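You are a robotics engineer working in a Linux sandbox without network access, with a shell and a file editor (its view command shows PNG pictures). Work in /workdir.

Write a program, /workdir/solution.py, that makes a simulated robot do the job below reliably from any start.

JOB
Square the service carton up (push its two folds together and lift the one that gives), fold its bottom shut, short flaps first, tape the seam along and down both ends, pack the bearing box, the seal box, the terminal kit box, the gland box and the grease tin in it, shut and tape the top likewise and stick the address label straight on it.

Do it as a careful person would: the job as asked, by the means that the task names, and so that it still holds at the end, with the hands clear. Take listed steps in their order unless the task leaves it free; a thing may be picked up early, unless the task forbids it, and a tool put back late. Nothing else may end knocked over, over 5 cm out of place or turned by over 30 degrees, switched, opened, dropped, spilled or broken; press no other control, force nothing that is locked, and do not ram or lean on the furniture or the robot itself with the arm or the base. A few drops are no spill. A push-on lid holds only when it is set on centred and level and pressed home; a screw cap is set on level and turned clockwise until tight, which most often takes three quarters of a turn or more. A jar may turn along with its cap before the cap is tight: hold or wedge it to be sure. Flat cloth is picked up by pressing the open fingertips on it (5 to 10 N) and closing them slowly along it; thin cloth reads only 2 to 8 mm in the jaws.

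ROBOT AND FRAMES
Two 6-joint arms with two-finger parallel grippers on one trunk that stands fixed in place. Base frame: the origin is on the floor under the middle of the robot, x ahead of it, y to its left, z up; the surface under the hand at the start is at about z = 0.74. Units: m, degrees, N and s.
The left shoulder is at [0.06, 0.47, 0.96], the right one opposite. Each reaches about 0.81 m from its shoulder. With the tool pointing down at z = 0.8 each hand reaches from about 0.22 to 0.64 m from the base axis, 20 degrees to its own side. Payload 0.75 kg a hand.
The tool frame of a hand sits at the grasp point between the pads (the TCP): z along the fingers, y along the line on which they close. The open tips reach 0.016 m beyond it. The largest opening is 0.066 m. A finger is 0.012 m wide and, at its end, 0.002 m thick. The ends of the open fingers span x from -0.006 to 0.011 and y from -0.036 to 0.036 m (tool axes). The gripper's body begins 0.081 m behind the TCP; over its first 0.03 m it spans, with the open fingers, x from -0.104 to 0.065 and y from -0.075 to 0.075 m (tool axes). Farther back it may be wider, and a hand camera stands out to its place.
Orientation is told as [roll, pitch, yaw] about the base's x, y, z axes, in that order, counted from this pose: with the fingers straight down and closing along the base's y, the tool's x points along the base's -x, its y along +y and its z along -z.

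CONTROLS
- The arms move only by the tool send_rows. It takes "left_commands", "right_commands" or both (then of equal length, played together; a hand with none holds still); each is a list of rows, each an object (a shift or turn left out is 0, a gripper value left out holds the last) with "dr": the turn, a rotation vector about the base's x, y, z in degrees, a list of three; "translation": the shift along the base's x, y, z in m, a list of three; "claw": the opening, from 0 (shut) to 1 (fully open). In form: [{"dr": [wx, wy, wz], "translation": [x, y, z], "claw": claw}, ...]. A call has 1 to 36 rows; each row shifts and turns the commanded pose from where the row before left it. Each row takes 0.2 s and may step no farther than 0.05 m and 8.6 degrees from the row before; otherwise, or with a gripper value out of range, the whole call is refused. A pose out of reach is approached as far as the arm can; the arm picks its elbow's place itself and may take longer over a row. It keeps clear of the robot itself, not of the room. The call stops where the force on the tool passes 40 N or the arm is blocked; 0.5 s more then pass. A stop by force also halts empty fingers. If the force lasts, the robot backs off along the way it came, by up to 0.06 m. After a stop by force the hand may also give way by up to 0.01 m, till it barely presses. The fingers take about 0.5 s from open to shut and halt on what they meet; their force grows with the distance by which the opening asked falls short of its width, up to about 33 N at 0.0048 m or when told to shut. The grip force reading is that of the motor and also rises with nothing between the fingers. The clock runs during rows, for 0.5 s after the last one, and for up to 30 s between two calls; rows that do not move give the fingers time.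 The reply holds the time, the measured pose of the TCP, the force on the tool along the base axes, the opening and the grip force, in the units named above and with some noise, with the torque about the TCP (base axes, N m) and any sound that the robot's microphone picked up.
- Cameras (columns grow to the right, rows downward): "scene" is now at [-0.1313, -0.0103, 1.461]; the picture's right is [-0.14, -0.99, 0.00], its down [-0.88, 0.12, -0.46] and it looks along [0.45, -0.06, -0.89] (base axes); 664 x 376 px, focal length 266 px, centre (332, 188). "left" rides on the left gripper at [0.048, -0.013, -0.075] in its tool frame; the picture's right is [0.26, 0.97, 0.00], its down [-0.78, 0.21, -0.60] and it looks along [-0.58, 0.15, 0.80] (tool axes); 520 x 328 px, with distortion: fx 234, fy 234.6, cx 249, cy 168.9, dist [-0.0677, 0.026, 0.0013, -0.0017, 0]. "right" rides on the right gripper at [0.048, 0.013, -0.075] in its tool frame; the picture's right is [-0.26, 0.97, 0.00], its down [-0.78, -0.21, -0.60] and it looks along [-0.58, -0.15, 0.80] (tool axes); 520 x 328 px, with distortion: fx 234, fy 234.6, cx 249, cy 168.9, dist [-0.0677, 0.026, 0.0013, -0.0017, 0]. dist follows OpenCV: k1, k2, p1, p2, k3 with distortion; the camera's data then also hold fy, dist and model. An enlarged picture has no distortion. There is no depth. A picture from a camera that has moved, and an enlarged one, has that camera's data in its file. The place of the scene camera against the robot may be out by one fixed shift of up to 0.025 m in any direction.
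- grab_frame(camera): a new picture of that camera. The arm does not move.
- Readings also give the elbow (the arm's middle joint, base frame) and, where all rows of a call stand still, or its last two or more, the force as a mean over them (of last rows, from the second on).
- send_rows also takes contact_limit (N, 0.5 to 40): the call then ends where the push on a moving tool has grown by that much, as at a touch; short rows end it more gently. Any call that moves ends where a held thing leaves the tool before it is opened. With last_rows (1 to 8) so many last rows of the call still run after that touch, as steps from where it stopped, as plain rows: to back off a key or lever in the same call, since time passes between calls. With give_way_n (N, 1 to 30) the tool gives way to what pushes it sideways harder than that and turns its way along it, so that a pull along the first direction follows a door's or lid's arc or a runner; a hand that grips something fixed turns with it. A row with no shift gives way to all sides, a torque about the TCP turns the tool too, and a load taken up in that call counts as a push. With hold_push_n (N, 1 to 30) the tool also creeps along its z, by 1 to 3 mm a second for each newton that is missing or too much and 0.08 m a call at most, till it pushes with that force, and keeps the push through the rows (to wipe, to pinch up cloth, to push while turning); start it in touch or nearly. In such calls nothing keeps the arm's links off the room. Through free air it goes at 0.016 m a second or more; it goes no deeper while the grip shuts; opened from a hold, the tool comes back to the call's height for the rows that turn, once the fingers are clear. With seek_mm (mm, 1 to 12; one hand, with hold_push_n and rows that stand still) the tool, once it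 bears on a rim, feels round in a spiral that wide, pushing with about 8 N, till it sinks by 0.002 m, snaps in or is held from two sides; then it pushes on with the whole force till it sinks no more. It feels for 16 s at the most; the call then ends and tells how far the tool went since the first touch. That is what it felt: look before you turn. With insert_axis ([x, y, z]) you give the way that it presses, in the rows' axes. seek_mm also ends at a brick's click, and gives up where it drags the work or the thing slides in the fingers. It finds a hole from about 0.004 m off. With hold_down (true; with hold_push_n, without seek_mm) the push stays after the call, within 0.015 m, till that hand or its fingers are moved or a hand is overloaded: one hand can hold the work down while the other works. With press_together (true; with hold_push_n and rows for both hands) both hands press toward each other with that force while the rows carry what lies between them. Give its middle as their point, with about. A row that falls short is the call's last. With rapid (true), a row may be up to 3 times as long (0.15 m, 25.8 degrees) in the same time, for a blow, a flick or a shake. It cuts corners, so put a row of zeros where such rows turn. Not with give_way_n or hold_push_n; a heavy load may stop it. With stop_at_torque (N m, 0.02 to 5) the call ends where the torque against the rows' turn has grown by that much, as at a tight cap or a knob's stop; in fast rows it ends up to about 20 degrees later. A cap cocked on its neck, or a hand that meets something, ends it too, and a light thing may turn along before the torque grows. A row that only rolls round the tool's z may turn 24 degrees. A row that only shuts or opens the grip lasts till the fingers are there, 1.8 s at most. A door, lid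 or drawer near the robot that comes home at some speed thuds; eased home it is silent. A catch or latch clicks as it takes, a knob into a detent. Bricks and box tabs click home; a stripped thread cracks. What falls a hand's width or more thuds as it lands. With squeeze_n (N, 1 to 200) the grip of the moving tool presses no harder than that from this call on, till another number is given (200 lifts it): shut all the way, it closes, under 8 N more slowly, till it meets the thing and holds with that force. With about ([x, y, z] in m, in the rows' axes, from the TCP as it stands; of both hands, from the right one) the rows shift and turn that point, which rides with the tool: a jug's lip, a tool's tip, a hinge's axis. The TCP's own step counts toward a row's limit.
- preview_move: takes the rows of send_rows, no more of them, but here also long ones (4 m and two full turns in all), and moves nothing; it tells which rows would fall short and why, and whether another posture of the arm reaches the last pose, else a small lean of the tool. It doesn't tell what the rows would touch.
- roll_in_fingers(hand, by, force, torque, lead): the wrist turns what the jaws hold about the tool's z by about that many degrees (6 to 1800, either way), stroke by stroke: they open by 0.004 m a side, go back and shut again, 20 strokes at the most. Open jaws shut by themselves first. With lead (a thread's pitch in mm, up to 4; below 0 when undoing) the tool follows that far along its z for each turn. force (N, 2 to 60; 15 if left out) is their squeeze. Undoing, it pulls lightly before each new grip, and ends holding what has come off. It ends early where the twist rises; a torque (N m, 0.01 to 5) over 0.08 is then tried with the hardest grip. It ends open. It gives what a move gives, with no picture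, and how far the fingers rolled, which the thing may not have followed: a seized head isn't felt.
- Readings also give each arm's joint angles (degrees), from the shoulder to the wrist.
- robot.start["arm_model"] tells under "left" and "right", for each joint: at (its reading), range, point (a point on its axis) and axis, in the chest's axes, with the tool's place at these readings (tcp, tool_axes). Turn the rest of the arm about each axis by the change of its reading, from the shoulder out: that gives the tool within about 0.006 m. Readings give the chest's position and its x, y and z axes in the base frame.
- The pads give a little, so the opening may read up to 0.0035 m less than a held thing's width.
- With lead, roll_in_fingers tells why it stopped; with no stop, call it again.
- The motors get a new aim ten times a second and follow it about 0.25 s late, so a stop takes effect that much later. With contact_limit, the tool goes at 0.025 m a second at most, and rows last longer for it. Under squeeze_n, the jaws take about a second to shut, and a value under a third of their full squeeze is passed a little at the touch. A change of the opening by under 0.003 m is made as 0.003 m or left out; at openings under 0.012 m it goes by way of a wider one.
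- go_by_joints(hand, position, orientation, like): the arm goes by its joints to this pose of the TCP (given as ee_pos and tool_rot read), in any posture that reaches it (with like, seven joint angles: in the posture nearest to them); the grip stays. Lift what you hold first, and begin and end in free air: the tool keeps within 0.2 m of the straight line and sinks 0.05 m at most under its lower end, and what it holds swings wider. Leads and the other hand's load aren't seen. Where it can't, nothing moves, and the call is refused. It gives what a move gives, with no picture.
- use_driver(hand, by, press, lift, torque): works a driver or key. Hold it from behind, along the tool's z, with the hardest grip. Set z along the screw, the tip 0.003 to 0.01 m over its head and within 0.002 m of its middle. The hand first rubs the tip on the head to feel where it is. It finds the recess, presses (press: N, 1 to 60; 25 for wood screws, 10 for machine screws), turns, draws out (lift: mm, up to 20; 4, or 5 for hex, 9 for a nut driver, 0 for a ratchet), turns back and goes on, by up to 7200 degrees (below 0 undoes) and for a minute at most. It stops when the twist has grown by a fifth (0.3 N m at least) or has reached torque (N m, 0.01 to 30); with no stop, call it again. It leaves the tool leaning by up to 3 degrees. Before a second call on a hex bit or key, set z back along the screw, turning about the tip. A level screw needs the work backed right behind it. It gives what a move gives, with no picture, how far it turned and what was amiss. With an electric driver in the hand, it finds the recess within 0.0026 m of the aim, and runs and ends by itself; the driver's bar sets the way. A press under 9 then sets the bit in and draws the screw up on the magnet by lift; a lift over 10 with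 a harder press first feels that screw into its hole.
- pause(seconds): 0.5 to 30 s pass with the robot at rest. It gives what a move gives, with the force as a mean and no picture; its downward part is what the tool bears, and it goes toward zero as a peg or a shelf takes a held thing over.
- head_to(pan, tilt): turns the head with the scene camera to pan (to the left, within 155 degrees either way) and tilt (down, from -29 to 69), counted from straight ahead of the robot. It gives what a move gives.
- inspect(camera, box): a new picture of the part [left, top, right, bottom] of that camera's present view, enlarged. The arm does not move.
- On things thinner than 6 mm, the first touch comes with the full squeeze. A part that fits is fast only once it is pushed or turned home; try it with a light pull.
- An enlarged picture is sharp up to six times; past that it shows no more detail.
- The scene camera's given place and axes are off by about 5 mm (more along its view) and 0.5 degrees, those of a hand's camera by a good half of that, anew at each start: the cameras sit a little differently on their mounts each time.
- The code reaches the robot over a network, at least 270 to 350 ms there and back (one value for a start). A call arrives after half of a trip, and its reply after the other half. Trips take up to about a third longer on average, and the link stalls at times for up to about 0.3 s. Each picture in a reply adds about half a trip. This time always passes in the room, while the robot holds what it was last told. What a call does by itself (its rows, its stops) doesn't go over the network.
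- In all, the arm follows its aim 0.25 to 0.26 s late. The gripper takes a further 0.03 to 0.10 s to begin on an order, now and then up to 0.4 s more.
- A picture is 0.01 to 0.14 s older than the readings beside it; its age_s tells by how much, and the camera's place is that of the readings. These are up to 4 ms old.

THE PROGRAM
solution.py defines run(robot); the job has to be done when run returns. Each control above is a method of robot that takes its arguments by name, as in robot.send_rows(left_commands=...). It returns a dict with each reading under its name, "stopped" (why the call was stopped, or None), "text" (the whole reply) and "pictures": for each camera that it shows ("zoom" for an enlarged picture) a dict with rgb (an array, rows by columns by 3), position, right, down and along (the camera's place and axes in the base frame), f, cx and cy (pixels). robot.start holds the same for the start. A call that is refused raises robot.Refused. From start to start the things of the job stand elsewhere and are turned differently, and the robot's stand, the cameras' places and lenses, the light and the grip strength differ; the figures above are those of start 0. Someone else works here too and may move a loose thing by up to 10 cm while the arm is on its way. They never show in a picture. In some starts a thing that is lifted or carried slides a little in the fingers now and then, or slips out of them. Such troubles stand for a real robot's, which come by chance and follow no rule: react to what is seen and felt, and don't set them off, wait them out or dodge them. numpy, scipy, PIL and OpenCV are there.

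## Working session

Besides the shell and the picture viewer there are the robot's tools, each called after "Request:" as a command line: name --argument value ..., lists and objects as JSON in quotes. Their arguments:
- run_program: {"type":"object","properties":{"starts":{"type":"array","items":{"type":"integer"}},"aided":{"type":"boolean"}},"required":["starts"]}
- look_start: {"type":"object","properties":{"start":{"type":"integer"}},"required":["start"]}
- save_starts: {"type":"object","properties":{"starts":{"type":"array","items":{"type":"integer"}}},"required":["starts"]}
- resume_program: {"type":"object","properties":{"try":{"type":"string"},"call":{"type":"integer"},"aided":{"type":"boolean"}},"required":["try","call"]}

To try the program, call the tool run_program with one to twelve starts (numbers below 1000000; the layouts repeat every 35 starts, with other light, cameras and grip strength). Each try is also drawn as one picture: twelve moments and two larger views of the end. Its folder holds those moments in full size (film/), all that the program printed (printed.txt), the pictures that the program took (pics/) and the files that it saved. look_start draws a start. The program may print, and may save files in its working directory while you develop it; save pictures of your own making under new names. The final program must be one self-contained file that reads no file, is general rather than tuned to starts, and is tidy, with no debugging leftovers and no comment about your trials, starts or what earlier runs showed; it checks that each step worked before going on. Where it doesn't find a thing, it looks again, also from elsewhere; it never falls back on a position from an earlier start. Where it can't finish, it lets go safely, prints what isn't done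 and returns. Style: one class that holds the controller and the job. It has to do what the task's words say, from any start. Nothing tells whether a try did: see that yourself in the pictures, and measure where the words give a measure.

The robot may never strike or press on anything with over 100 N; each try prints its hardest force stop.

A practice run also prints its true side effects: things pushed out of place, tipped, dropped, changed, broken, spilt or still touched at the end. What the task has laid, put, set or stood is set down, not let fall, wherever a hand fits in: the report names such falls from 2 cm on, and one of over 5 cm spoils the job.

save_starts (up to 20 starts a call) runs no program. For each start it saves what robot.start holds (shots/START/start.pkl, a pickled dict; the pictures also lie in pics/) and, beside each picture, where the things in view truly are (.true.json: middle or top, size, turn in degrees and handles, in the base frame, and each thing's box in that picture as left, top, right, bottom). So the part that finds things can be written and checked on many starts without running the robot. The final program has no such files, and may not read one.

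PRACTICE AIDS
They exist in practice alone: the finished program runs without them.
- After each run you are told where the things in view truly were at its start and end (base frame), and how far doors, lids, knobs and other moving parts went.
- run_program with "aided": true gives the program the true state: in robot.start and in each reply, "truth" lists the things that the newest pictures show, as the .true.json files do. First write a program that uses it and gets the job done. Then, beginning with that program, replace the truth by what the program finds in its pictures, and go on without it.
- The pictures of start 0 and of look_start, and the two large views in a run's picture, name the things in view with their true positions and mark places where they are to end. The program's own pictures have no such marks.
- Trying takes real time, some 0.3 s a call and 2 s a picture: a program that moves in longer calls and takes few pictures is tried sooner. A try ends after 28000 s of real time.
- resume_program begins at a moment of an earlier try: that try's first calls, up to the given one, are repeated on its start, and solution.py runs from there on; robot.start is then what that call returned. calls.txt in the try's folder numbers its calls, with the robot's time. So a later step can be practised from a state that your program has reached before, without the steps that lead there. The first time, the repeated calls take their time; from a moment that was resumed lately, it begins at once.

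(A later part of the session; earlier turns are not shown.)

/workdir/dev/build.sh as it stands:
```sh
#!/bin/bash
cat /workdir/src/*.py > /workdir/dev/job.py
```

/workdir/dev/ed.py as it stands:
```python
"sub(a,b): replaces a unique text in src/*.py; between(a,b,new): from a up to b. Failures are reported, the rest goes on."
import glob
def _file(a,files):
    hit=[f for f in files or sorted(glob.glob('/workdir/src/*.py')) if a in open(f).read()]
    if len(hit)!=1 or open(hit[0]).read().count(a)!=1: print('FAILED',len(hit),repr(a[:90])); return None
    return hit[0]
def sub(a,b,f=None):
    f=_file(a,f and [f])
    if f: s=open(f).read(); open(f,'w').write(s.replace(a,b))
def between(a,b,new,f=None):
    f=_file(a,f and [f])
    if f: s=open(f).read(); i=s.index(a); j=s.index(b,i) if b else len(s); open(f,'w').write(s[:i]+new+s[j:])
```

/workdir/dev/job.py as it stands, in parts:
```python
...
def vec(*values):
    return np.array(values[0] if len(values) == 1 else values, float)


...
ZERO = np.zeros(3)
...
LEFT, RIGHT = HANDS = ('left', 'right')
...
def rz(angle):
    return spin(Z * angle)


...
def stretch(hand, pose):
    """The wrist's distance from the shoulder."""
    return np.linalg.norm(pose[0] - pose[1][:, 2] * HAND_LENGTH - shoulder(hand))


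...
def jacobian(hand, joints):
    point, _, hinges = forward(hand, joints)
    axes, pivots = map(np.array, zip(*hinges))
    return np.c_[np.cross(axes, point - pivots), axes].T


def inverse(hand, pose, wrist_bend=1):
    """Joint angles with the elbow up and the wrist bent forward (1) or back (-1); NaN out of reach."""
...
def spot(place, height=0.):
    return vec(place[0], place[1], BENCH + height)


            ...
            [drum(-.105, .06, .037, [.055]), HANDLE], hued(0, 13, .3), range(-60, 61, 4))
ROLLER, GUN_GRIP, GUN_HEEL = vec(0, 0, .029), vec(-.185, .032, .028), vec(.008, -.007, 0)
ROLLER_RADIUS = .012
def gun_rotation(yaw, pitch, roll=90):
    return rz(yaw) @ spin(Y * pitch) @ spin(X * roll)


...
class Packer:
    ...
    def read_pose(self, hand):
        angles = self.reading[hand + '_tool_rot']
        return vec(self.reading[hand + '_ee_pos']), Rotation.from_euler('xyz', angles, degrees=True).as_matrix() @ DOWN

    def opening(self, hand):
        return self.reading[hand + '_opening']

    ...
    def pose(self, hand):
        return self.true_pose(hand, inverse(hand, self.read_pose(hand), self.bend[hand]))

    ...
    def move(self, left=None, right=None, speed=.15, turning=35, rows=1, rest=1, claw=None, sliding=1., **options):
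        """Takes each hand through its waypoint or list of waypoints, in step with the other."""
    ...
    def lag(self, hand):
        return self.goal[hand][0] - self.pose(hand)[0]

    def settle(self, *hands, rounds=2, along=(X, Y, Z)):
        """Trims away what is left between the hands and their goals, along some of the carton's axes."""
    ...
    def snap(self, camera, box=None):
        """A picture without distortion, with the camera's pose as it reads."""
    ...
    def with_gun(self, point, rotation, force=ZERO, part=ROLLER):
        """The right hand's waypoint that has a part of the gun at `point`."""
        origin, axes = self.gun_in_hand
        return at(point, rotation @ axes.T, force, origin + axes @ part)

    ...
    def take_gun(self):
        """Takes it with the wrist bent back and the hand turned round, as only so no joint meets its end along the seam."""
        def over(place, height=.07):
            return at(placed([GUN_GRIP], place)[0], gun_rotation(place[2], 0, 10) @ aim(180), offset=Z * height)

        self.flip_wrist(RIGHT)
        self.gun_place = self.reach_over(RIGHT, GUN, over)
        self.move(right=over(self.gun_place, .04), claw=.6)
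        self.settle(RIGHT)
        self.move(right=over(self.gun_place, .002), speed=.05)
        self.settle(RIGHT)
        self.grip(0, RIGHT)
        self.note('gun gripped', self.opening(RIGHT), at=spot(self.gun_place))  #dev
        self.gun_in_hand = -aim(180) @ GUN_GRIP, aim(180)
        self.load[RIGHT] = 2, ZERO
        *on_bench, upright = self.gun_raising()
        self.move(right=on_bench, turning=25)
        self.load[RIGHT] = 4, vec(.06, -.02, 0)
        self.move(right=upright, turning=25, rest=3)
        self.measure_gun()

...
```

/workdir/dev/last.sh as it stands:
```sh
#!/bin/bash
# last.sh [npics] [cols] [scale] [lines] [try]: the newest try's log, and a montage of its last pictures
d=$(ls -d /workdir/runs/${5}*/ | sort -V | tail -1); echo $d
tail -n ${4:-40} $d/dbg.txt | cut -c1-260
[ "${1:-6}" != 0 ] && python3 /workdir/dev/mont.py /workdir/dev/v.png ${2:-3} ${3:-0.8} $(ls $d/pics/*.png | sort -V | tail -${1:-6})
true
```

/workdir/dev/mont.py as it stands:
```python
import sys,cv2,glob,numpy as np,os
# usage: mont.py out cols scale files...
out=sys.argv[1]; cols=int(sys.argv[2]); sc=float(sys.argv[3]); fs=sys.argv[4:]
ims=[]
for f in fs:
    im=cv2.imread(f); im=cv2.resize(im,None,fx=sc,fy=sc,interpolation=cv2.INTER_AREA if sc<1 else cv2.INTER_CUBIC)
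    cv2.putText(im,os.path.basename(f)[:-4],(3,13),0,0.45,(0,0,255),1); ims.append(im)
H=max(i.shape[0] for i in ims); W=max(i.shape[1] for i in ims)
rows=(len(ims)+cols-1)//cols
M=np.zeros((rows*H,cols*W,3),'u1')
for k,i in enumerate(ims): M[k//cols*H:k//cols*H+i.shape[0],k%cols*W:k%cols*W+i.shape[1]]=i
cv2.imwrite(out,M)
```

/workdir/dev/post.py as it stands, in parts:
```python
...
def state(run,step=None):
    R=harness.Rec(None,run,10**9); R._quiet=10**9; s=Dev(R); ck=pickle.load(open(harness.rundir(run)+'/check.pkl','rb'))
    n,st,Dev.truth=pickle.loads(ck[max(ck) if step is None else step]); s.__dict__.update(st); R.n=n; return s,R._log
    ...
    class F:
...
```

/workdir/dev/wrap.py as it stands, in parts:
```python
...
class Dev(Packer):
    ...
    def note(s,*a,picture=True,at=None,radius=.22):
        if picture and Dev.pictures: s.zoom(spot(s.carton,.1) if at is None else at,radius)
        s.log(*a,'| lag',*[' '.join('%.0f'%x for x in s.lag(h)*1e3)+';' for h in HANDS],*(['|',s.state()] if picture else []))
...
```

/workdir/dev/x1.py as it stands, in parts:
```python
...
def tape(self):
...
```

Request:
resume_program --try "071_start21" --call 225 --aided true

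```text
start 21: the program ran to its end; ended at 640 s after 118 calls; force stops 0; side effects: none; picture: runs/073_start21/film.png
truly, at the start (base frame, m): service carton middle [0.44, 0.035, 0.742], turned -90.0 degrees; bearing box middle [0.418, 0.226, 0.757], turned -71.0 degrees; service carton inside top [0.395, 0.035, 0.828], turned -90.0 degrees; seal box middle [0.474, 0.336, 0.752], turned 170.0 degrees; terminal kit box middle [0.316, 0.41, 0.758], turned 76.0 degrees; gland box middle [0.322, 0.205, 0.756], turned 61.0 degrees; grease tin middle [0.32, -0.32, 0.758], turned -90.0 degrees; address label middle [0.59, 0.28, 0.815], turned -90.0 degrees; service carton front bottom flap middle [0.346, 0.035, 0.742], turned to 0.0 degrees (shut 90.0, open 0.0); service carton left bottom flap middle [0.35, 0.07, 0.749], turned to 0.0 degrees (shut 90.0, open 0.0); service carton back bottom flap middle [0.346, -0.135, 0.752], turned to 0.0 degrees (shut 90.0, open 0.0); service carton left wall middle [0.44, 0.07, 0.749], turned to 2.0 degrees (shut 90.0, open 0.0); service carton back wall middle [0.44, -0.135, 0.752], turned to 178.0 degrees (shut 90.0, open 0.0); label feeder middle [0.616, 0.28, 0.777], turned -90.0 degrees; service carton left top flap middle [0.53, 0.07, 0.749], turned to 0.0 degrees (shut 90.0, open 0.0); service carton front top flap middle [0.534, 0.035, 0.742], turned to 0.0 degrees (shut 90.0, open 0.0)
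truly, at the end (base frame, m): service carton middle [0.297, -0.057, 0.876], turned -5.0 degrees; bearing box middle [0.418, 0.226, 0.757], turned -71.0 degrees; service carton inside top [0.304, 0.03, 0.921], turned -5.0 degrees; seal box middle [0.474, 0.336, 0.752], turned 170.0 degrees; terminal kit box middle [0.316, 0.41, 0.758], turned 76.0 degrees; gland box middle [0.322, 0.206, 0.756], turned 61.0 degrees; grease tin middle [0.32, -0.32, 0.758], turned -90.0 degrees; address label middle [0.59, 0.28, 0.815], turned -90.0 degrees; service carton back bottom flap middle [0.309, 0.073, 0.927], turned to 90.8 degrees (shut 90.0, open 0.0); service carton back wall middle [0.312, 0.116, 0.876], turned to 90.4 degrees (shut 90.0, open 0.0); service carton left bottom flap middle [0.226, 0.036, 0.918], turned to 97.6 degrees (shut 90.0, open 0.0); service carton right bottom flap middle [0.384, 0.024, 0.916], turned to 99.3 degrees (shut 90.0, open 0.0); service carton front bottom flap middle [0.301, -0.014, 0.927], turned to 90.4 degrees (shut 90.0, open 0.0); red tape gun middle [0.467, -0.387, 0.769], turned 11.0 degrees; service carton left wall middle [0.183, 0.039, 0.876], turned to 89.6 degrees (shut 90.0, open 0.0); service carton right wall middle [0.426, 0.02, 0.876], turned to 89.6 degrees (shut 90.0, open 0.0)
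truly, parts that move: service carton front bottom flap turns from 90 (shut) to 0 (open) degrees: 0 at the start, 0 to 90.4 on the way, 90.4 at the end; service carton left bottom flap turns from 90 (shut) to 0 (open) degrees: 0 at the start, 0 to 101.1 on the way, 97.6 at the end; service carton back bottom flap turns from 90 (shut) to 0 (open) degrees: 0 at the start, 0 to 91 on the way, 90.8 at the end; service carton left wall turns from 90 (shut) to 0 (open) degrees: 2 at the start, 2 to 89.6 on the way, 89.6 at the end; service carton back wall turns from 90 (shut) to 0 (open) degrees: 178 at the start, 90.3 to 178 on the way, 90.4 at the end; service carton left top flap turns from 90 (shut) to 0 (open) degrees: 0 at the start, 0 to 0.1 on the way, 0.1 at the end; service carton front top flap turns from 90 (shut) to 0 (open) degrees: 0 at the start, -3.2 to 1.1 on the way, -0.6 at the end; service carton right bottom flap turns from 90 (shut) to 0 (open) degrees: 92.5 at the start, 92.3 to 103.4 on the way, 99.3 at the end
```

```bash
cd /workdir; dev/last.sh 1 1 2 52 | sed 's/ bb=.*lag/ lag/; s/side.*true/true/'
```

```text
/workdir/runs/073_start21/
[225] STEP 7 take the tape gun t 436.6
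[227] flipped [-100m -35.4 0 134.8 -200m -19.4 -200m]
[229] tape gun [610m -413m 9.6] 668m 949m | [464m -386m 769m 10 0]
[231] tape gun [613m -411m 10.2] 899m | [464m -386m 769m 10 0]
[235] gun gripped 23m | lag 3 0 1; -0 0 1; | [395m -46m 921m -26 90] bb=90 bt=2 fb=90 lb=92 rb=92 rw=88
[239] tape gun [9m -1m 2m 5.1 2.2 -1.3] [146m 290m] | [446m -376m 962m 3 97]
[239] STEP 8 tape the bottom t 467.6
[244] edge mine [140m 1m -56m] pitch 119 true [140m 25m -56m] pitch 118 [395m -46m 921m -26 90] lag [-1m 1m -0m] F [15 10 -8.4]
[247] roll 0 mine [123m -1m -55m] pitch 120 true [141m 26m -69m] pitch 112 [395m -47m 921m -26 90] lag [13m -2m 0m] F [18.5 10.5 -8.5]
[250] roll 13m mine [111m -1m -52m] pitch 119 true [140m 21m -73m] pitch 108 [395m -47m 921m -26 90] lag [13m -1m -4m] F [-3.6 -8.3 -3]
[253] roll 25m mine [101m -2m -41m] pitch 119 true [140m 17m -68m] pitch 104 [395m -47m 921m -26 90] lag [13m -0m 1m] F [16.5 8.9 -9.5]
[256] roll 25m mine [100m -2m -27m] pitch 118 true [142m 19m -54m] pitch 103 [395m -47m 921m -26 90] lag [15m -0m 0m] F [8.4 2.5 -12.1]
[257] heard rip
[259] roll 25m mine [100m -2m -12m] pitch 118 true [142m 19m -39m] pitch 103 [395m -47m 921m -26 90] lag [15m -1m -2m] F [18.3 10.7 -8.9]
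[260] heard rip
[262] roll 25m mine [98m -3m 3m] pitch 116 true [141m 16m -21m] pitch 100 [395m -47m 921m -26 90] lag [14m 1m -4m] F [2.7 -5.4 -2.7]
[266] edge mine [122m 1m 23m] pitch 105 true [127m 11m 16m] pitch 102 [395m -47m 921m -26 90] lag [-0m 0m -3m] F [-25m -894m -100m]
[267] heard rip
[269] roll 0 mine [138m -3m -8m] pitch 97 true [140m 10m -14m] pitch 95 [395m -47m 921m -26 90] lag [-10m -1m 19m] F [-271m -4.9 -1.8]
[270] heard rip
[272] roll 19m mine [125m -6m -34m] pitch 95 true [140m 4m -43m] pitch 90 [395m -47m 921m -26 90] lag [-19m 1m 25m] F [-3.3 -8.6 -2.8]
[275] roll 25m mine [103m -6m -39m] pitch 94 true [138m 3m -51m] pitch 83 [395m -47m 921m -26 90] lag [-18m 1m 23m] F [-1117m -9.5 -4.4]
[278] roll 25m mine [86m -6m -40m] pitch 94 true [140m 2m -52m] pitch 77 [395m -47m 921m -26 90] lag [-24m 1m 22m] F [895m -9.5 -3]
[282] side | lag 2 1 -4; -1 -13 22; | [304m 26m 921m -5 90] bb=91 bt=2 fb=90 ft=1 lb=97 rb=98 rw=90
[285] roll 25m mine [31m -6m -34m] pitch 84 true [154m -22m -44m] pitch 82 [304m 27m 921m -5 90] lag [-9m -2m 22m] F [10 12.9 -6]
[287] roll 25m mine [9m -11m -30m] pitch 70 true [156m -21m -33m] pitch 62 [304m 29m 921m -5 90] lag [-16m 0m 21m] F [10.4 11.9 -8.2]
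[288] heard snap
[289] roll 25m mine [-10m -14m -29m] pitch 57 true [155m -24m -15m] pitch 43 [304m 33m 921m -5 90] lag [-30m -1m 23m] F [10.8 12.5 -9.2]
[291] roll 25m mine [-83m -3m -19m] pitch 47 true [88m -5m 14m] pitch 29 [304m 33m 921m -5 90] lag [6m -0m 10m] F [2.2 -7 1.3]
[293] roll 25m mine [-112m -4m -25m] pitch 39 true [53m -4m 14m] pitch 22 [304m 33m 921m -5 90] lag [6m 0m 14m] F [4.1 -7.1 500m]
[295] roll 25m mine [-126m -3m -28m] pitch 36 true [37m -2m 13m] pitch 19 [304m 33m 921m -5 90] lag [6m 0m 15m] F [3.2 -5.9 500m]
[297] heard rip
[299] edge mine [-135m 5m 13m] pitch 27 true [1m -3m 13m] pitch 24 [304m 33m 921m -5 90] lag [2m -1m -1m] F [-1.6 135m 5.6]
[300] heard rip
[302] roll 0 mine [-90m -6m 13m] pitch 27 true [46m -13m 13m] pitch 24 [304m 32m 921m -5 90] lag [-32m -0m 2m] F [-3.4 11 -3.1]
[305] roll 25m mine [-69m -8m 14m] pitch 27 true [67m -20m 14m] pitch 24 [304m 33m 921m -5 90] lag [-29m 3m 1m] F [2.4 -6.9 2.1]
[308] roll 25m mine [-67m -5m 14m] pitch 27 true [69m -14m 14m] pitch 24 [304m 33m 921m -5 90] lag [-31m -1m 0m] F [1.6 -9.5 -700m]
[311] roll 25m mine [-60m -4m 8m] pitch 23 true [78m -14m 13m] pitch 19 [304m 33m 921m -5 90] lag [-30m 0m 1m] F [42m -91m 3.9]
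[314] roll 25m mine [-60m -4m -7m] pitch 24 true [86m -13m 15m] pitch 15 [304m 33m 921m -5 90] lag [-32m 0m -2m] F [-1.5 2.8 -4.6]
[317] roll 25m mine [-60m -4m -20m] pitch 22 true [89m -12m 14m] pitch 10 [304m 32m 921m -5 90] lag [-29m 1m -1m] F [-2.9 8.4 -2.7]
[320] roll 25m mine [-65m -1m -26m] pitch 30 true [93m -12m 14m] pitch 15 [304m 32m 921m -5 90] lag [-20m 2m 1m] F [770m -7.6 3]
[323] roll 25m mine [-64m 1m -26m] pitch 37 true [100m -12m 13m] pitch 20 [304m 32m 921m -5 90] lag [-16m 1m 1m] F [-708m -6.1 4.6]
[325] heard snap
[326] roll 25m mine [-60m 5m -30m] pitch 42 true [113m -9m 12m] pitch 23 [304m 32m 921m -5 90] lag [-14m -1m 3m] F [-1.6 -6.4 5.6]
[329] roll 25m mine [-52m 4m -35m] pitch 49 true [135m -10m 11m] pitch 26 [304m 31m 921m -5 90] lag [-19m -1m 4m] F [1.5 47m 7.2]
[331] away mine [-135m 2m -38m] pitch 46 true [47m -5m 13m] pitch 23 [304m 30m 921m -5 90] lag [-5m -0m 9m] F [3.4 -4.7 6.2]
[335] taped | lag -2 -0 0; -4 -3 21; | [304m 30m 921m -5 90] bb=91 bt=2 fb=90 lb=98 rb=99 rw=90
[335] STEP 9 put the tape gun back t 612.3
[343] flipped [-100m -35.3 0 134.8 100m 19.7 0]
[343] END t 640.3
```

View /workdir/dev/v.png

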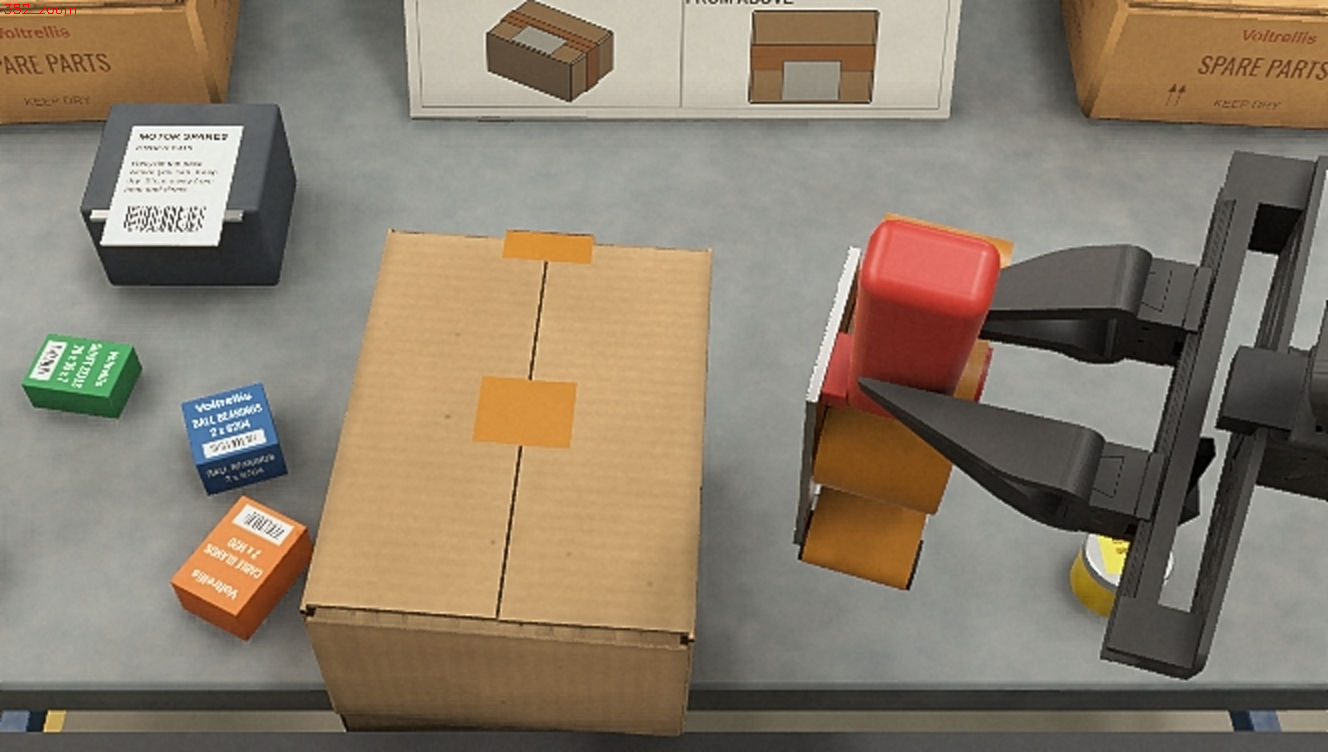

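```bash
cd /workdir; python3 dev/t_force.py 073 | head -14; python3 - <<'E'
import cv2,glob,numpy as np
ims=[cv2.imread(sorted(glob.glob(f'/workdir/runs/{r}_start21/fit_*tape.png'))[-1]) for r in('072','073')]
cv2.imwrite('/workdir/dev/v.png',cv2.resize(np.vstack(ims),None,fx=1.6,fy=1.6,interpolation=cv2.INTER_CUBIC))
E
```

```text
244 edge pos [140.   1. -56.] F [-2.  -1.6  0.7] goalF [0. 0. 0.] dq [ 0.4 -1.2  0.9 -0.1  0.3  1.3] dC [ -1.7  -0.2 -11.7] dH [-94.5 -18.4  -2.5]
247 roll pos [123.  -1. -55.] F [-7.1 -3.8  2.7] goalF [-7.5  0.   0. ] dq [ 1.9 -1.1  1.3 -0.1 -0.1  4.4] dC [ -3.1   5.9 -11.1] dH [-93.4 -23.6  -2.5]
250 roll pos [111.  -1. -52.] F [-8.2 -3.1  1.9] goalF [-7.5  0.   0. ] dq [ 2.5  1.2  0.1 -0.3 -0.   4.6] dC [ -4.3   9.7 -10.2] dH [-92.4 -25.5  -4.7]
253 roll pos [101.  -2. -41.] F [-8.7 -4.1  3.2] goalF [-7.5  0.   0. ] dq [ 2.6 -0.8  0.6 -0.1 -0.2  5.3] dC [-5.  12.1 -9.4] dH [-91.2 -28.5  -5. ]
256 roll pos [100.  -2. -27.] F [-9.2 -6.1  4. ] goalF [-7.5  0.   0. ] dq [ 2.4 -1.  -0.1 -0.4  0.2  6. ] dC [-5.5 12.4 -9.3] dH [-91.3 -28.8  -4.5]
259 roll pos [100.  -2. -12.] F [-8.5 -6.3  4.1] goalF [-7.5  0.   0. ] dq [ 2.1 -1.   0.7 -0.3 -0.   5.7] dC [-5.8 12.6 -9.3] dH [-91.5 -28.6  -4.3]
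262 roll pos [98. -3.  3.] F [-7.4 -2.7  1. ] goalF [-6.5  0.   0. ] dq [ 2.3  1.3 -0.5 -0.3 -0.2  4. ] dC [-6.  12.6 -9.3] dH [-90.9 -27.9  -4.4]
266 edge pos [122.   1.  23.] F [-0.8 -0.4 -1.4] goalF [0. 0. 0.] dq [ 0.2  1.3  0.5 -0.3  0.3  0.1] dC [ 2.9  2.4 -7. ] dH [-89.8 -18.6  -5.1]
269 roll pos [138.  -3.  -8.] F [-4.  -1.8 -2.7] goalF [ 0.   0.  -7.5] dq [ 1.2  1.2  0.3 -0.5  0.4  1.9] dC [ 3.6  1.9 -9. ] dH [-89.6 -17.7  -5. ]
272 roll pos [125.  -6. -34.] F [-7.7 -3.7 -1.2] goalF [ 0.   0.  -7.5] dq [ 2.2  0.8  0.  -0.3  0.1  4.1] dC [ 3.3  4.9 -8.6] dH [-88.9 -20.   -6. ]
275 roll pos [103.  -6. -39.] F [-8.3 -4.1  0. ] goalF [ 0.   0.  -7.5] dq [ 2.4  1.2 -0.1  0.1  0.2  4.7] dC [ 1.8 10.5 -8.6] dH [-87.  -23.7  -6.1]
278 roll pos [ 86.  -6. -40.] F [-10.   -4.6  -1.9] goalF [ 0.   0.  -7.5] dq [ 3.1  1.1 -0.1 -0.2  0.1  5.3] dC [-0.2 15.9 -8.8] dH [-85.8 -26.5  -6.1]
285 roll pos [ 31.  -6. -34.] F [-5.7 -7.1  0.7] goalF [ 0.   0.  -7.5] dq [ 1.3 -0.7  0.8  0.1  0.4  3.3] dC [ 8.5  3.6 -9.2] dH [-84.  -17.7  -6.5]
287 roll pos [  9. -11. -30.] F [-5.7  1.2 -4.6] goalF [ 0.   0.  -7.5] dq [ 2.6 -0.4  0.7  1.3  0.4  3.5] dC [  7.9   9.6 -11.6] dH [-81.6 -20.8  -5.4]
```

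View /workdir/dev/v.png

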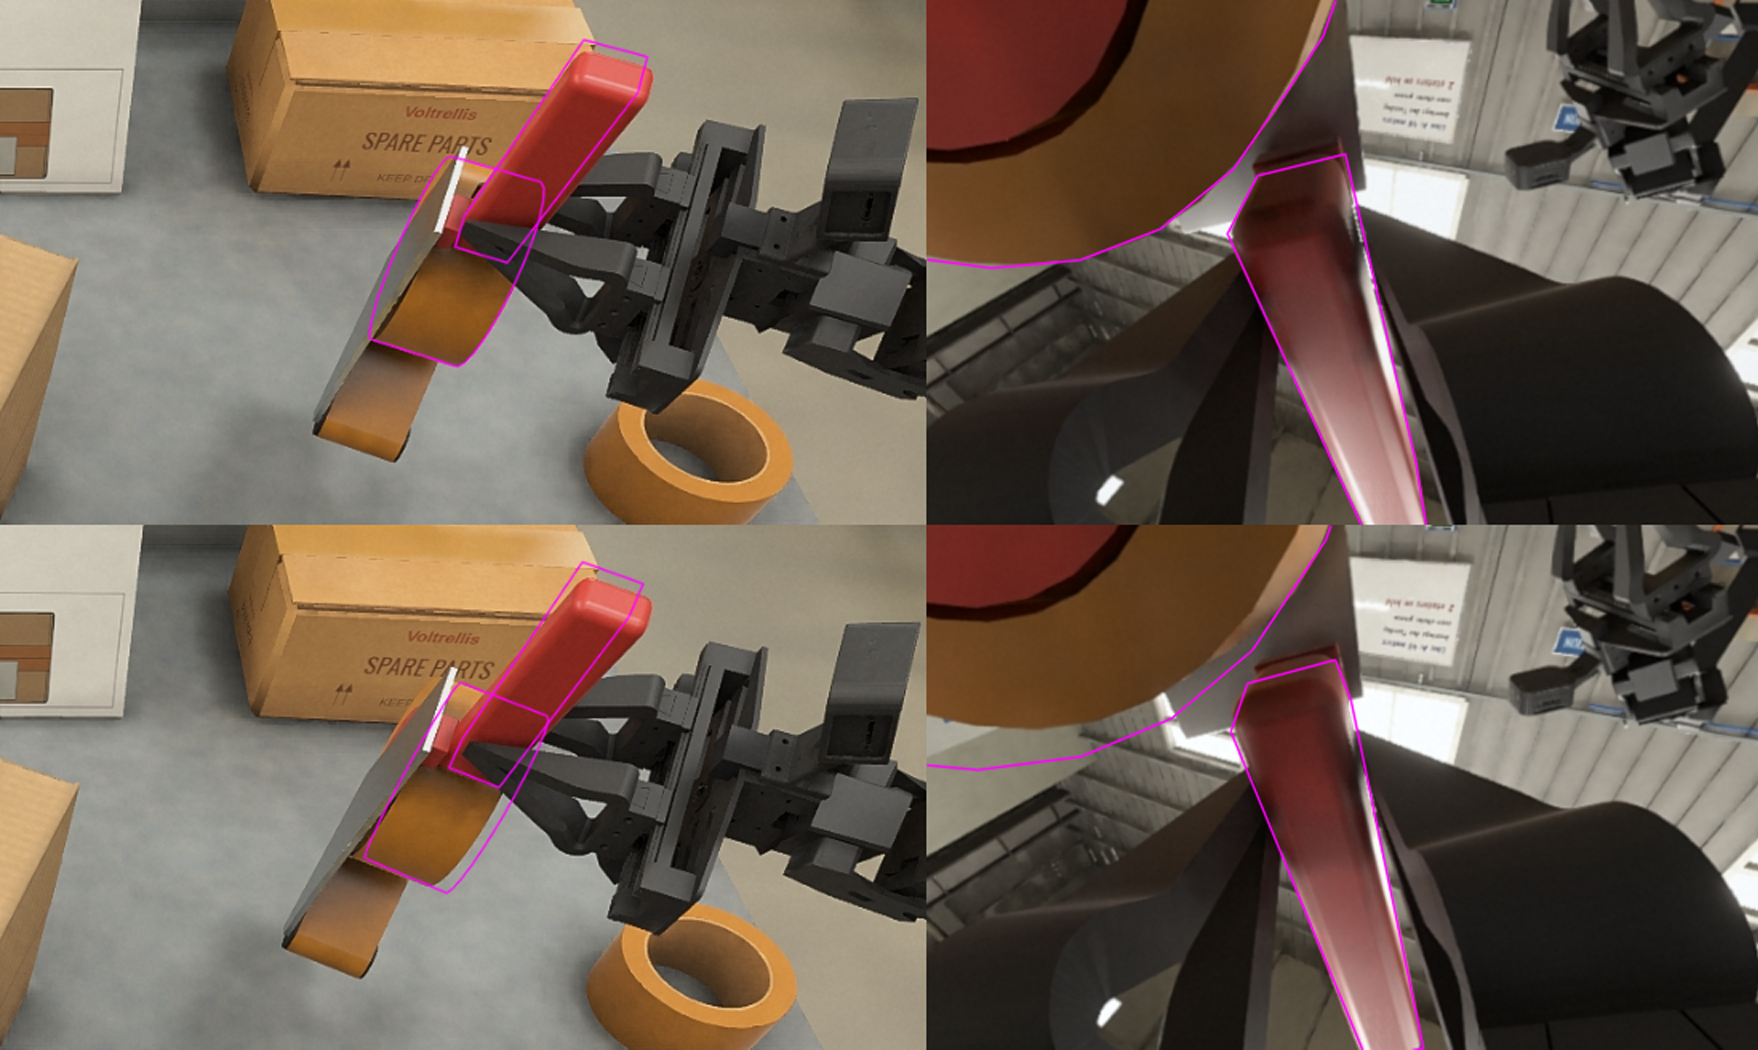

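```bash
cd /workdir; cat > /tmp/e.py <<'E'
from ed import *
sub("vec(-.185, .032, .028)","vec(-.187, .032, .019)")
sub("        self.move(right=over(self.gun_place, .002), speed=.05)\n","        self.move(right=over(self.gun_place, .001), speed=.05)\n")
E
PYTHONPATH=dev python3 /tmp/e.py
cat > dev/x2.py <<'E'

def tape_test(self):
        turn, end = rz(self.carton[2]), .124 + ROLLER_RADIUS
        def roller(u, height, pitch, force=ZERO, by=ZERO):
            point = spot(self.carton, self.rim + .002) + turn @ (vec(u, 0, height) + by)
            return self.with_gun(point, gun_rotation(self.carton[2], pitch), turn @ force)
        def roll(way, stations, depth=0., force=7.5):
            self.heard=''
            for station in stations:
                self.move(right=roller(*station, way * force, way * depth), speed=.03, turning=15, rows=3)
                self.settle(RIGHT, rounds=1, along=(Y, Z) if way[0] else [Y])
                depth = np.clip(depth - self.lag(RIGHT) @ turn @ way, -.01, .025)
            self.roller('roll', force, depth); self.snap(RIGHT)
            return 'rip' in self.heard
        def free(*stations):
            self.trim[RIGHT] = np.zeros(6)
            self.move(right=[roller(*station) for station in stations], speed=.05, turning=20)
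            self.settle(RIGHT)
        self.move(right=[roller(.17, .03, 100, by=-Y * .16), roller(.11, .03, 100)])
        for f in (1.5,2.5,3.5,4.5,6):
            free((.11,.03,100),(.11,.014,100))
            ok=roll(-Z,[(u,.012,100) for u in (.11,.11,.09,.07,.05)],force=f)
            free((.05,.03,100))
            if ok: break
        self.move(right=roller(.05,.04,100,by=-Y*.1)); self.note('top')
        self.move(right=[roller(.17,.04,100,by=-Y*.1),roller(.17,0,110)])
        for f in (2.5,3.5,4.5,5.5,7):
            free((end+.012,-.056,130),(end,-.056,130))
            ok=roll(-X,[(end,h,130) for h in (-.056,-.056,-.056,-.04,-.025,-.012)],force=f)
            free((end+.012,-.012,130))
            self.roller('off')
            if ok: break
Dev.tape_seam=tape_test
E
python3 dev/go.py 072 7 225 -x dev/x2.py -l 8
```

```text
resume 072_start21 225
```

Request:
resume_program --try "071_start21" --call 225 --aided true

```text
start 21: the program ran to its end; ended at 541 s after 62 calls; force stops 1, the hardest at 40 N; side effects: sp carton back bottom is still touched; sp carton front bottom is still touched; sp gun is still touched; sp gun does not stay where it was left; picture: runs/074_start21/film.png
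truly, at the start (base frame, m): service carton middle [0.44, 0.035, 0.742], turned -90.0 degrees; bearing box middle [0.418, 0.226, 0.757], turned -71.0 degrees; service carton inside top [0.395, 0.035, 0.828], turned -90.0 degrees; seal box middle [0.474, 0.336, 0.752], turned 170.0 degrees; terminal kit box middle [0.316, 0.41, 0.758], turned 76.0 degrees; gland box middle [0.322, 0.205, 0.756], turned 61.0 degrees; grease tin middle [0.32, -0.32, 0.758], turned -90.0 degrees; address label middle [0.59, 0.28, 0.815], turned -90.0 degrees; service carton front bottom flap middle [0.346, 0.035, 0.742], turned to 0.0 degrees (shut 90.0, open 0.0); service carton left bottom flap middle [0.35, 0.07, 0.749], turned to 0.0 degrees (shut 90.0, open 0.0); service carton back bottom flap middle [0.346, -0.135, 0.752], turned to 0.0 degrees (shut 90.0, open 0.0); service carton left wall middle [0.44, 0.07, 0.749], turned to 2.0 degrees (shut 90.0, open 0.0); service carton back wall middle [0.44, -0.135, 0.752], turned to 178.0 degrees (shut 90.0, open 0.0); label feeder middle [0.616, 0.28, 0.777], turned -90.0 degrees; service carton left top flap middle [0.53, 0.07, 0.749], turned to 0.0 degrees (shut 90.0, open 0.0); service carton front top flap middle [0.534, 0.035, 0.742], turned to 0.0 degrees (shut 90.0, open 0.0)
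truly, at the end (base frame, m): service carton middle [0.358, -0.125, 0.876], turned -26.0 degrees; bearing box middle [0.418, 0.226, 0.757], turned -71.0 degrees; service carton inside top [0.395, -0.047, 0.921], turned -26.0 degrees; seal box middle [0.474, 0.336, 0.752], turned 170.0 degrees; terminal kit box middle [0.316, 0.41, 0.758], turned 76.0 degrees; gland box middle [0.322, 0.206, 0.756], turned 61.0 degrees; grease tin middle [0.32, -0.32, 0.758], turned -90.0 degrees; address label middle [0.59, 0.28, 0.815], turned -90.0 degrees; service carton left bottom flap middle [0.327, -0.016, 0.921], turned to 92.5 degrees (shut 90.0, open 0.0); service carton front bottom flap middle [0.376, -0.086, 0.927], turned to 90.3 degrees (shut 90.0, open 0.0); service carton back bottom flap middle [0.42, -0.011, 0.927], turned to 90.3 degrees (shut 90.0, open 0.0); red tape gun middle [0.639, -0.156, 0.94], turned 154.0 degrees; service carton left wall middle [0.288, 0.005, 0.876], turned to 87.7 degrees (shut 90.0, open 0.0); service carton right bottom flap middle [0.47, -0.081, 0.921], turned to 92.4 degrees (shut 90.0, open 0.0); service carton back wall middle [0.439, 0.028, 0.876], turned to 92.3 degrees (shut 90.0, open 0.0); service carton left top flap middle [0.288, 0.005, 0.787], turned to 0.0 degrees (shut 90.0, open 0.0)
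truly, parts that move: service carton front bottom flap turns from 90 (shut) to 0 (open) degrees: 0 at the start, 0 to 90.3 on the way, 90.3 at the end; service carton left bottom flap turns from 90 (shut) to 0 (open) degrees: 0 at the start, 0 to 92.5 on the way, 92.5 at the end; service carton back bottom flap turns from 90 (shut) to 0 (open) degrees: 0 at the start, 0 to 90.3 on the way, 90.3 at the end; service carton left wall turns from 90 (shut) to 0 (open) degrees: 2 at the start, 2 to 87.7 on the way, 87.7 at the end; service carton back wall turns from 90 (shut) to 0 (open) degrees: 178 at the start, 92.3 to 178 on the way, 92.3 at the end; service carton left top flap turns from 90 (shut) to 0 (open) degrees: 0 at the start, 0 to 0 on the way, 0 at the end; service carton front top flap turns from 90 (shut) to 0 (open) degrees: 0 at the start, 0 to 1.3 on the way, 1.3 at the end; service carton right bottom flap turns from 90 (shut) to 0 (open) degrees: 92.5 at the start, 92.4 to 92.5 on the way, 92.4 at the end
TROUBLE tape the bottom a move was cut short (stopped in row 2 (right hand): the force on the tool passed its limit at 40 N (the readings are from after the stop); the commanded pose is now the measured one)
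```

```bash
cd /workdir; dev/last.sh 18 6 .5 52 | sed 's/ bb=.*lag/ lag/; s/side.*true/true/'
```

```text
/workdir/runs/074_start21/
[225] STEP 7 take the tape gun t 436.6
[227] flipped [100m -35.5 0 134.8 500m -19.6 -800m]
[229] tape gun [610m -413m 9.6] 668m 949m | [464m -386m 769m 10 0]
[231] tape gun [613m -411m 10.2] 911m | [464m -386m 769m 10 0]
[239] gun gripped 27m | lag 3 1 0; -2 1 -0; | [395m -46m 921m -26 90] bb=90 bt=2 fb=90 lb=92 rb=92 rw=88
[243] tape gun [5m -2m 3m 2.7 3.6 -1139m] [306m 404m] | [441m -380m 967m -6 95]
[243] STEP 8 tape the bottom t 472.5
[250] heard rip
[253] heard rip
[254] heard rip
[255] roll 1.5 3m mine [48m 0m 13m] pitch 101 true [51m 7m 13m] pitch 100 [395m -47m 921m -26 90] lag [-2m 0m 0m] F [9 11.2 -2.3]
[261] top | lag 3 1 0; -1 0 -2; | [395m -47m 921m -26 90] bb=90 bt=2 fb=90 ft=1 lb=92 rb=92 rw=88
[262] heard snap
[278] roll 2.5 4m mine [136m 0m -13m] pitch 128 true [139m 8m -17m] pitch 127 [395m -47m 921m -26 90] lag [2m -0m -1m] F [3.9 382m -3.3]
[283] off mine [148m -0m -10m] pitch 130 true [152m 6m -14m] pitch 128 [395m -47m 921m -26 90] lag [-0m -0m 0m] F [9.5 6.4 -7]
[286] STOP stopped in row 2 (right hand): the force on the tool passed its limit at 40 N (the readings are from after the stop); the commanded pose is now the measured one []
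[286] TROUBLE a move was cut short (stopped in row 2 (right hand): the force on the tool passed its limit at 40 N (the readings are from after the stop); the commanded pose is now the measured one) [1055 1099 1089 470 404 422]
```

View /workdir/dev/v.png

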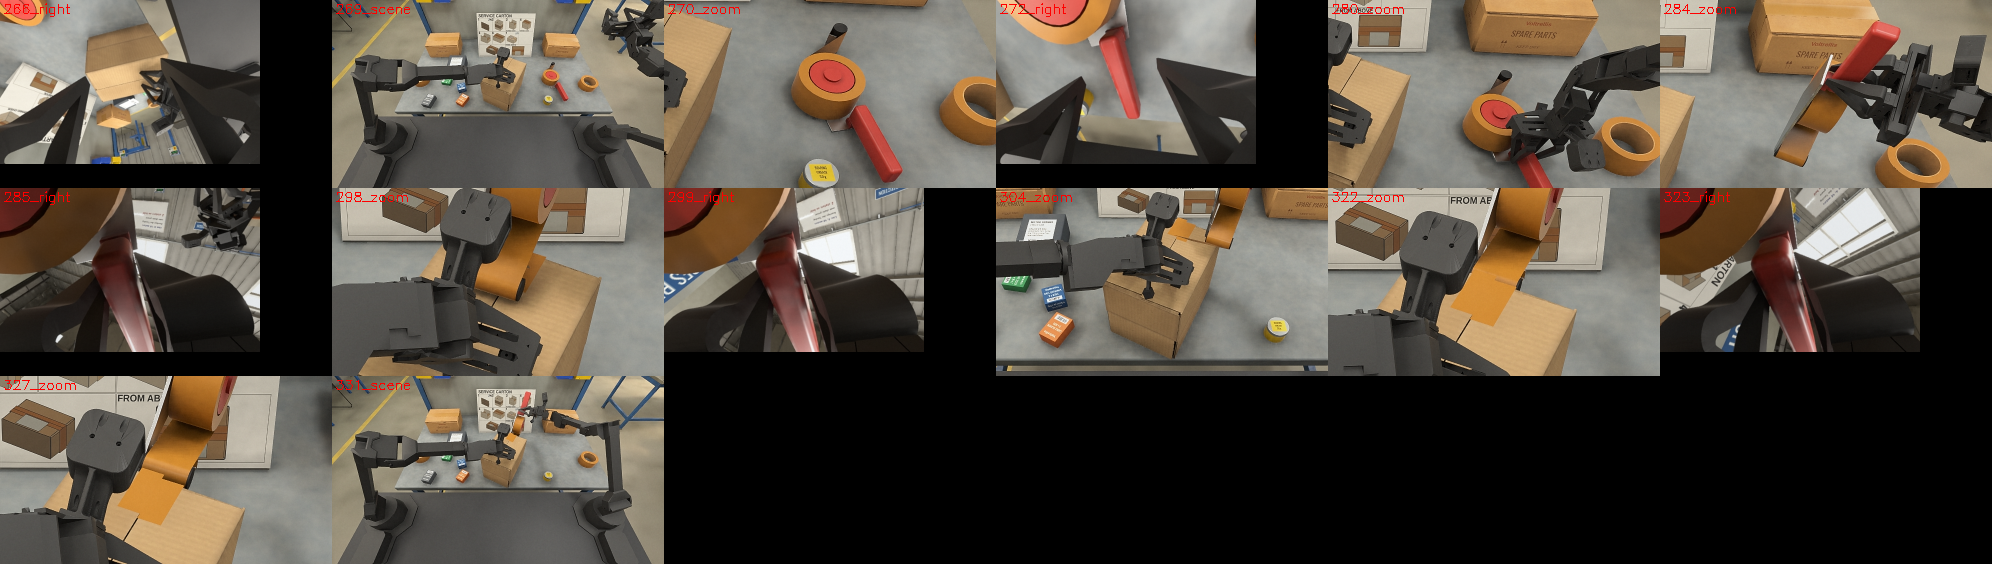

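```bash
cd /workdir; cat > /tmp/a.py <<'E'
import sys; sys.path.insert(0,'/workdir/dev')
from post import *
s,L=state('074',8)
for n in list(range(238,244))+list(range(261,287)):
    k,kw,r=L[n]
    if k!='send_rows': continue
    s.reading.update(r); p=s.pose(RIGHT); q=inverse(RIGHT,s.read_pose(RIGHT),-1)
    J=jacobian(RIGHT,q); F=np.r_[r['right_ft_force'],r['right_moment']]
    print(n,'st %.3f'%stretch(RIGHT,s.read_pose(RIGHT)),'op %.4f'%r['right_opening'],q.round(),'F',F[:3].round(),'%.0f'%np.linalg.norm(F[:3]),'tau',(F@J).round(2))
E
python3 /tmp/a.py
```

```text
238 st 0.374 op 0.0266 [   2.   28.  115. -161.  -38.  -21.] F [-7. -1.  6.] 9 tau [ 0.06 -0.82  2.08 -0.2  -1.31  0.06]
240 st 0.383 op 0.0218 [ -17.   32.  113. -121.  -79.  -35.] F [ 6. -1. -7.] 9 tau [-0.7   1.47 -1.33  0.07  2.06  0.06]
241 st 0.290 op 0.0218 [-16.   9. 134. -79. -84.  21.] F [ 6. -4. -9.] 12 tau [-1.73  3.48  0.41  0.    2.05  0.12]
262 st 0.548 op 0.0218 [ 14.  38.  62. -83. -53.  97.] F [-16.  -3.  -4.] 17 tau [ 3.14 -0.13  2.26 -0.85 -2.7   0.05]
263 st 0.548 op 0.0218 [ 13.  49.  62. -74. -57. 102.] F [ 21.   4. -11.] 24 tau [-3.7   8.09  1.91 -0.64  4.03 -0.28]
264 st 0.546 op 0.0218 [ 13.  49.  63. -74. -57. 102.] F [ 21.   4. -10.] 24 tau [-3.9   7.33  1.42 -0.37  3.79 -0.26]
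265 st 0.546 op 0.0218 [ 13.  49.  63. -74. -57. 102.] F [-10.  -3.  -1.] 10 tau [ 1.23  0.02  1.26 -1.   -1.58 -0.29]
266 st 0.544 op 0.0218 [ 12.  49.  63. -74. -57. 102.] F [10.  1. -4.] 11 tau [-2.78  2.65  0.03 -0.19  2.04 -0.48]
267 st 0.545 op 0.0218 [ 13.  49.  63. -74. -57. 102.] F [-4. -3. -4.] 7 tau [-0.47  2.42  1.94 -1.21 -0.2  -0.47]
268 st 0.545 op 0.0218 [ 13.  49.  63. -74. -57. 102.] F [ 4. -2. -7.] 8 tau [-2.23  4.43  2.03 -1.02  1.41 -0.42]
269 st 0.545 op 0.0218 [ 13.  49.  63. -74. -57. 102.] F [-3. -4. -8.] 9 tau [-1.26  4.5   3.08 -1.43  0.35 -0.4 ]
270 st 0.546 op 0.0218 [ 13.  49.  63. -74. -57. 102.] F [ 22.   3. -10.] 25 tau [-4.75  7.65  1.47 -0.34  4.28 -0.38]
271 st 0.544 op 0.0218 [ 13.  48.  63. -74. -57. 102.] F [ 22.   3. -10.] 25 tau [-4.86  6.92  0.92 -0.25  4.07 -0.47]
272 st 0.546 op 0.0218 [ 13.  47.  63. -76. -57. 103.] F [  6.  -1. -12.] 14 tau [-2.53  7.76  3.66 -1.54  1.86 -0.46]
273 st 0.546 op 0.0218 [ 13.  47.  63. -75. -57. 104.] F [-5. -4. -5.] 8 tau [-0.44  2.28  1.96 -1.03 -0.48 -0.37]
274 st 0.548 op 0.0218 [ 13.  46.  62. -76. -56. 106.] F [  6.  -1. -12.] 13 tau [-2.02  7.59  3.75 -1.54  1.56 -0.38]
275 st 0.548 op 0.0218 [ 13.  46.  62. -77. -56. 106.] F [  5.  -1. -11.] 12 tau [-2.02  7.03  3.55 -1.6   1.69 -0.43]
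276 st 0.549 op 0.0218 [ 13.  45.  61. -77. -56. 107.] F [ 11.  -0. -10.] 15 tau [-3.11  7.3   2.88 -1.19  2.3  -0.42]
277 st 0.549 op 0.0218 [ 13.  45.  61. -78. -56. 107.] F [ 4. -1. -3.] 5 tau [-1.63  1.98  0.58 -0.45  0.62 -0.45]
280 st 0.561 op 0.0218 [ 12.  47.  56. -79. -56. 112.] F [-18.  -2.  -3.] 18 tau [ 3.47  0.25  2.27 -1.11 -2.43 -0.07]
281 st 0.561 op 0.0218 [ 12.  48.  56. -80. -56. 112.] F [-7. -2. -2.] 8 tau [ 0.94  0.68  1.28 -0.54 -1.18 -0.05]
282 st 0.561 op 0.0218 [ 12.  48.  56. -80. -56. 112.] F [11.  2. -7.] 13 tau [-2.11  5.5   1.87 -0.54  2.08 -0.08]
284 st 0.546 op 0.0218 [ 13.  50.  63. -74. -57. 102.] F [ 28.   5. -13.] 31 tau [-4.92  9.3   1.7  -0.39  5.04 -0.25]
285 st 0.546 op 0.0218 [ 13.  50.  63. -74. -57. 102.] F [ 33.   6. -16.] 37 tau [-6.25 11.78  2.52 -0.55  6.26 -0.24]
286 st 0.546 op 0.0218 [ 13.  50.  63. -74. -57. 102.] F [ 0.  0. -2.] 2 tau [ 0.07  1.13  0.53 -0.14 -0.01 -0.05]
```

```bash
cd /workdir
python3 - <<'E'
s=open('/workdir/dev/x2.py').read()
i=s.index("        self.move(right=[roller(.17, .03, 100"); 
s=s[:i]+'''        self.move(right=[roller(.17, .03, 100, by=-Y * .16), roller(.17, 0, 105)])
        for f in (3.5,4.5,5.5,7):
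            free((end+.012,-.056,110),(end,-.056,110))
            ok=roll(-X,[(end,h,110) for h in (-.056,-.056,-.056,-.04,-.025,-.012)],force=f)
            if ok: break
            free((end+.012,-.012,110))
        for f in (7,9,11):
            roll(-X,[(end,-.015,110)]*3,force=f,depth=.005)
        free((end+.012,-.012,110)); self.roller('off')
Dev.tape_seam=tape_test
'''
s=s.replace("            self.roller('roll', force, depth); self.snap(RIGHT)\n","                self.roller('roll', force, depth,'M',(self.pose(RIGHT)[1].T@self.reading['right_moment'])[2]*10,'op',self.opening(RIGHT))\n")
open('/workdir/dev/x2.py','w').write(s)
E
python3 dev/go.py 072 7 225 -x dev/x2.py -l 8
```

```text
resume 072_start21 225
```

Request:
resume_program --try "071_start21" --call 225 --aided true

```text
start 21: the program ran to its end; ended at 534 s after 64 calls; force stops 0; side effects: sp carton back bottom is still touched; sp carton front bottom is still touched; sp gun is still touched; sp gun does not stay where it was left; picture: runs/075_start21/film.png
truly, at the start (base frame, m): service carton middle [0.44, 0.035, 0.742], turned -90.0 degrees; bearing box middle [0.418, 0.226, 0.757], turned -71.0 degrees; service carton inside top [0.395, 0.035, 0.828], turned -90.0 degrees; seal box middle [0.474, 0.336, 0.752], turned 170.0 degrees; terminal kit box middle [0.316, 0.41, 0.758], turned 76.0 degrees; gland box middle [0.322, 0.205, 0.756], turned 61.0 degrees; grease tin middle [0.32, -0.32, 0.758], turned -90.0 degrees; address label middle [0.59, 0.28, 0.815], turned -90.0 degrees; service carton front bottom flap middle [0.346, 0.035, 0.742], turned to 0.0 degrees (shut 90.0, open 0.0); service carton left bottom flap middle [0.35, 0.07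, 0.749], turned to 0.0 degrees (shut 90.0, open 0.0); service carton back bottom flap middle [0.346, -0.135, 0.752], turned to 0.0 degrees (shut 90.0, open 0.0); service carton left wall middle [0.44, 0.07, 0.749], turned to 2.0 degrees (shut 90.0, open 0.0); service carton back wall middle [0.44, -0.135, 0.752], turned to 178.0 degrees (shut 90.0, open 0.0); label feeder middle [0.616, 0.28, 0.777], turned -90.0 degrees; service carton left top flap middle [0.53, 0.07, 0.749], turned to 0.0 degrees (shut 90.0, open 0.0); service carton front top flap middle [0.534, 0.035, 0.742], turned to 0.0 degrees (shut 90.0, open 0.0)
truly, at the end (base frame, m): service carton middle [0.357, -0.125, 0.876], turned -26.0 degrees; bearing box middle [0.418, 0.226, 0.757], turned -71.0 degrees; service carton inside top [0.395, -0.047, 0.921], turned -26.0 degrees; seal box middle [0.474, 0.336, 0.752], turned 170.0 degrees; terminal kit box middle [0.316, 0.41, 0.758], turned 76.0 degrees; gland box middle [0.322, 0.206, 0.756], turned 61.0 degrees; grease tin middle [0.32, -0.32, 0.758], turned -90.0 degrees; address label middle [0.59, 0.28, 0.815], turned -90.0 degrees; service carton left bottom flap middle [0.326, -0.015, 0.921], turned to 92.5 degrees (shut 90.0, open 0.0); service carton front bottom flap middle [0.376, -0.086, 0.927], turned to 90.3 degrees (shut 90.0, open 0.0); service carton back bottom flap middle [0.42, -0.01, 0.927], turned to 90.3 degrees (shut 90.0, open 0.0); red tape gun middle [0.615, -0.146, 1.026], turned 147.0 degrees; service carton left wall middle [0.288, 0.005, 0.876], turned to 87.7 degrees (shut 90.0, open 0.0); service carton right bottom flap middle [0.469, -0.081, 0.921], turned to 92.4 degrees (shut 90.0, open 0.0); service carton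 back wall middle [0.438, 0.029, 0.876], turned to 92.3 degrees (shut 90.0, open 0.0); service carton left top flap middle [0.288, 0.005, 0.786], turned to 0.0 degrees (shut 90.0, open 0.0)
truly, parts that move: service carton front bottom flap turns from 90 (shut) to 0 (open) degrees: 0 at the start, 0 to 90.3 on the way, 90.3 at the end; service carton left bottom flap turns from 90 (shut) to 0 (open) degrees: 0 at the start, 0 to 92.5 on the way, 92.5 at the end; service carton back bottom flap turns from 90 (shut) to 0 (open) degrees: 0 at the start, 0 to 90.3 on the way, 90.3 at the end; service carton left wall turns from 90 (shut) to 0 (open) degrees: 2 at the start, 2 to 87.7 on the way, 87.7 at the end; service carton back wall turns from 90 (shut) to 0 (open) degrees: 178 at the start, 92.3 to 178 on the way, 92.3 at the end; service carton left top flap turns from 90 (shut) to 0 (open) degrees: 0 at the start, 0 to 0 on the way, 0 at the end; service carton front top flap turns from 90 (shut) to 0 (open) degrees: 0 at the start, 0 to 1.2 on the way, 1.2 at the end; service carton right bottom flap turns from 90 (shut) to 0 (open) degrees: 92.5 at the start, 92.4 to 92.5 on the way, 92.4 at the end
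```

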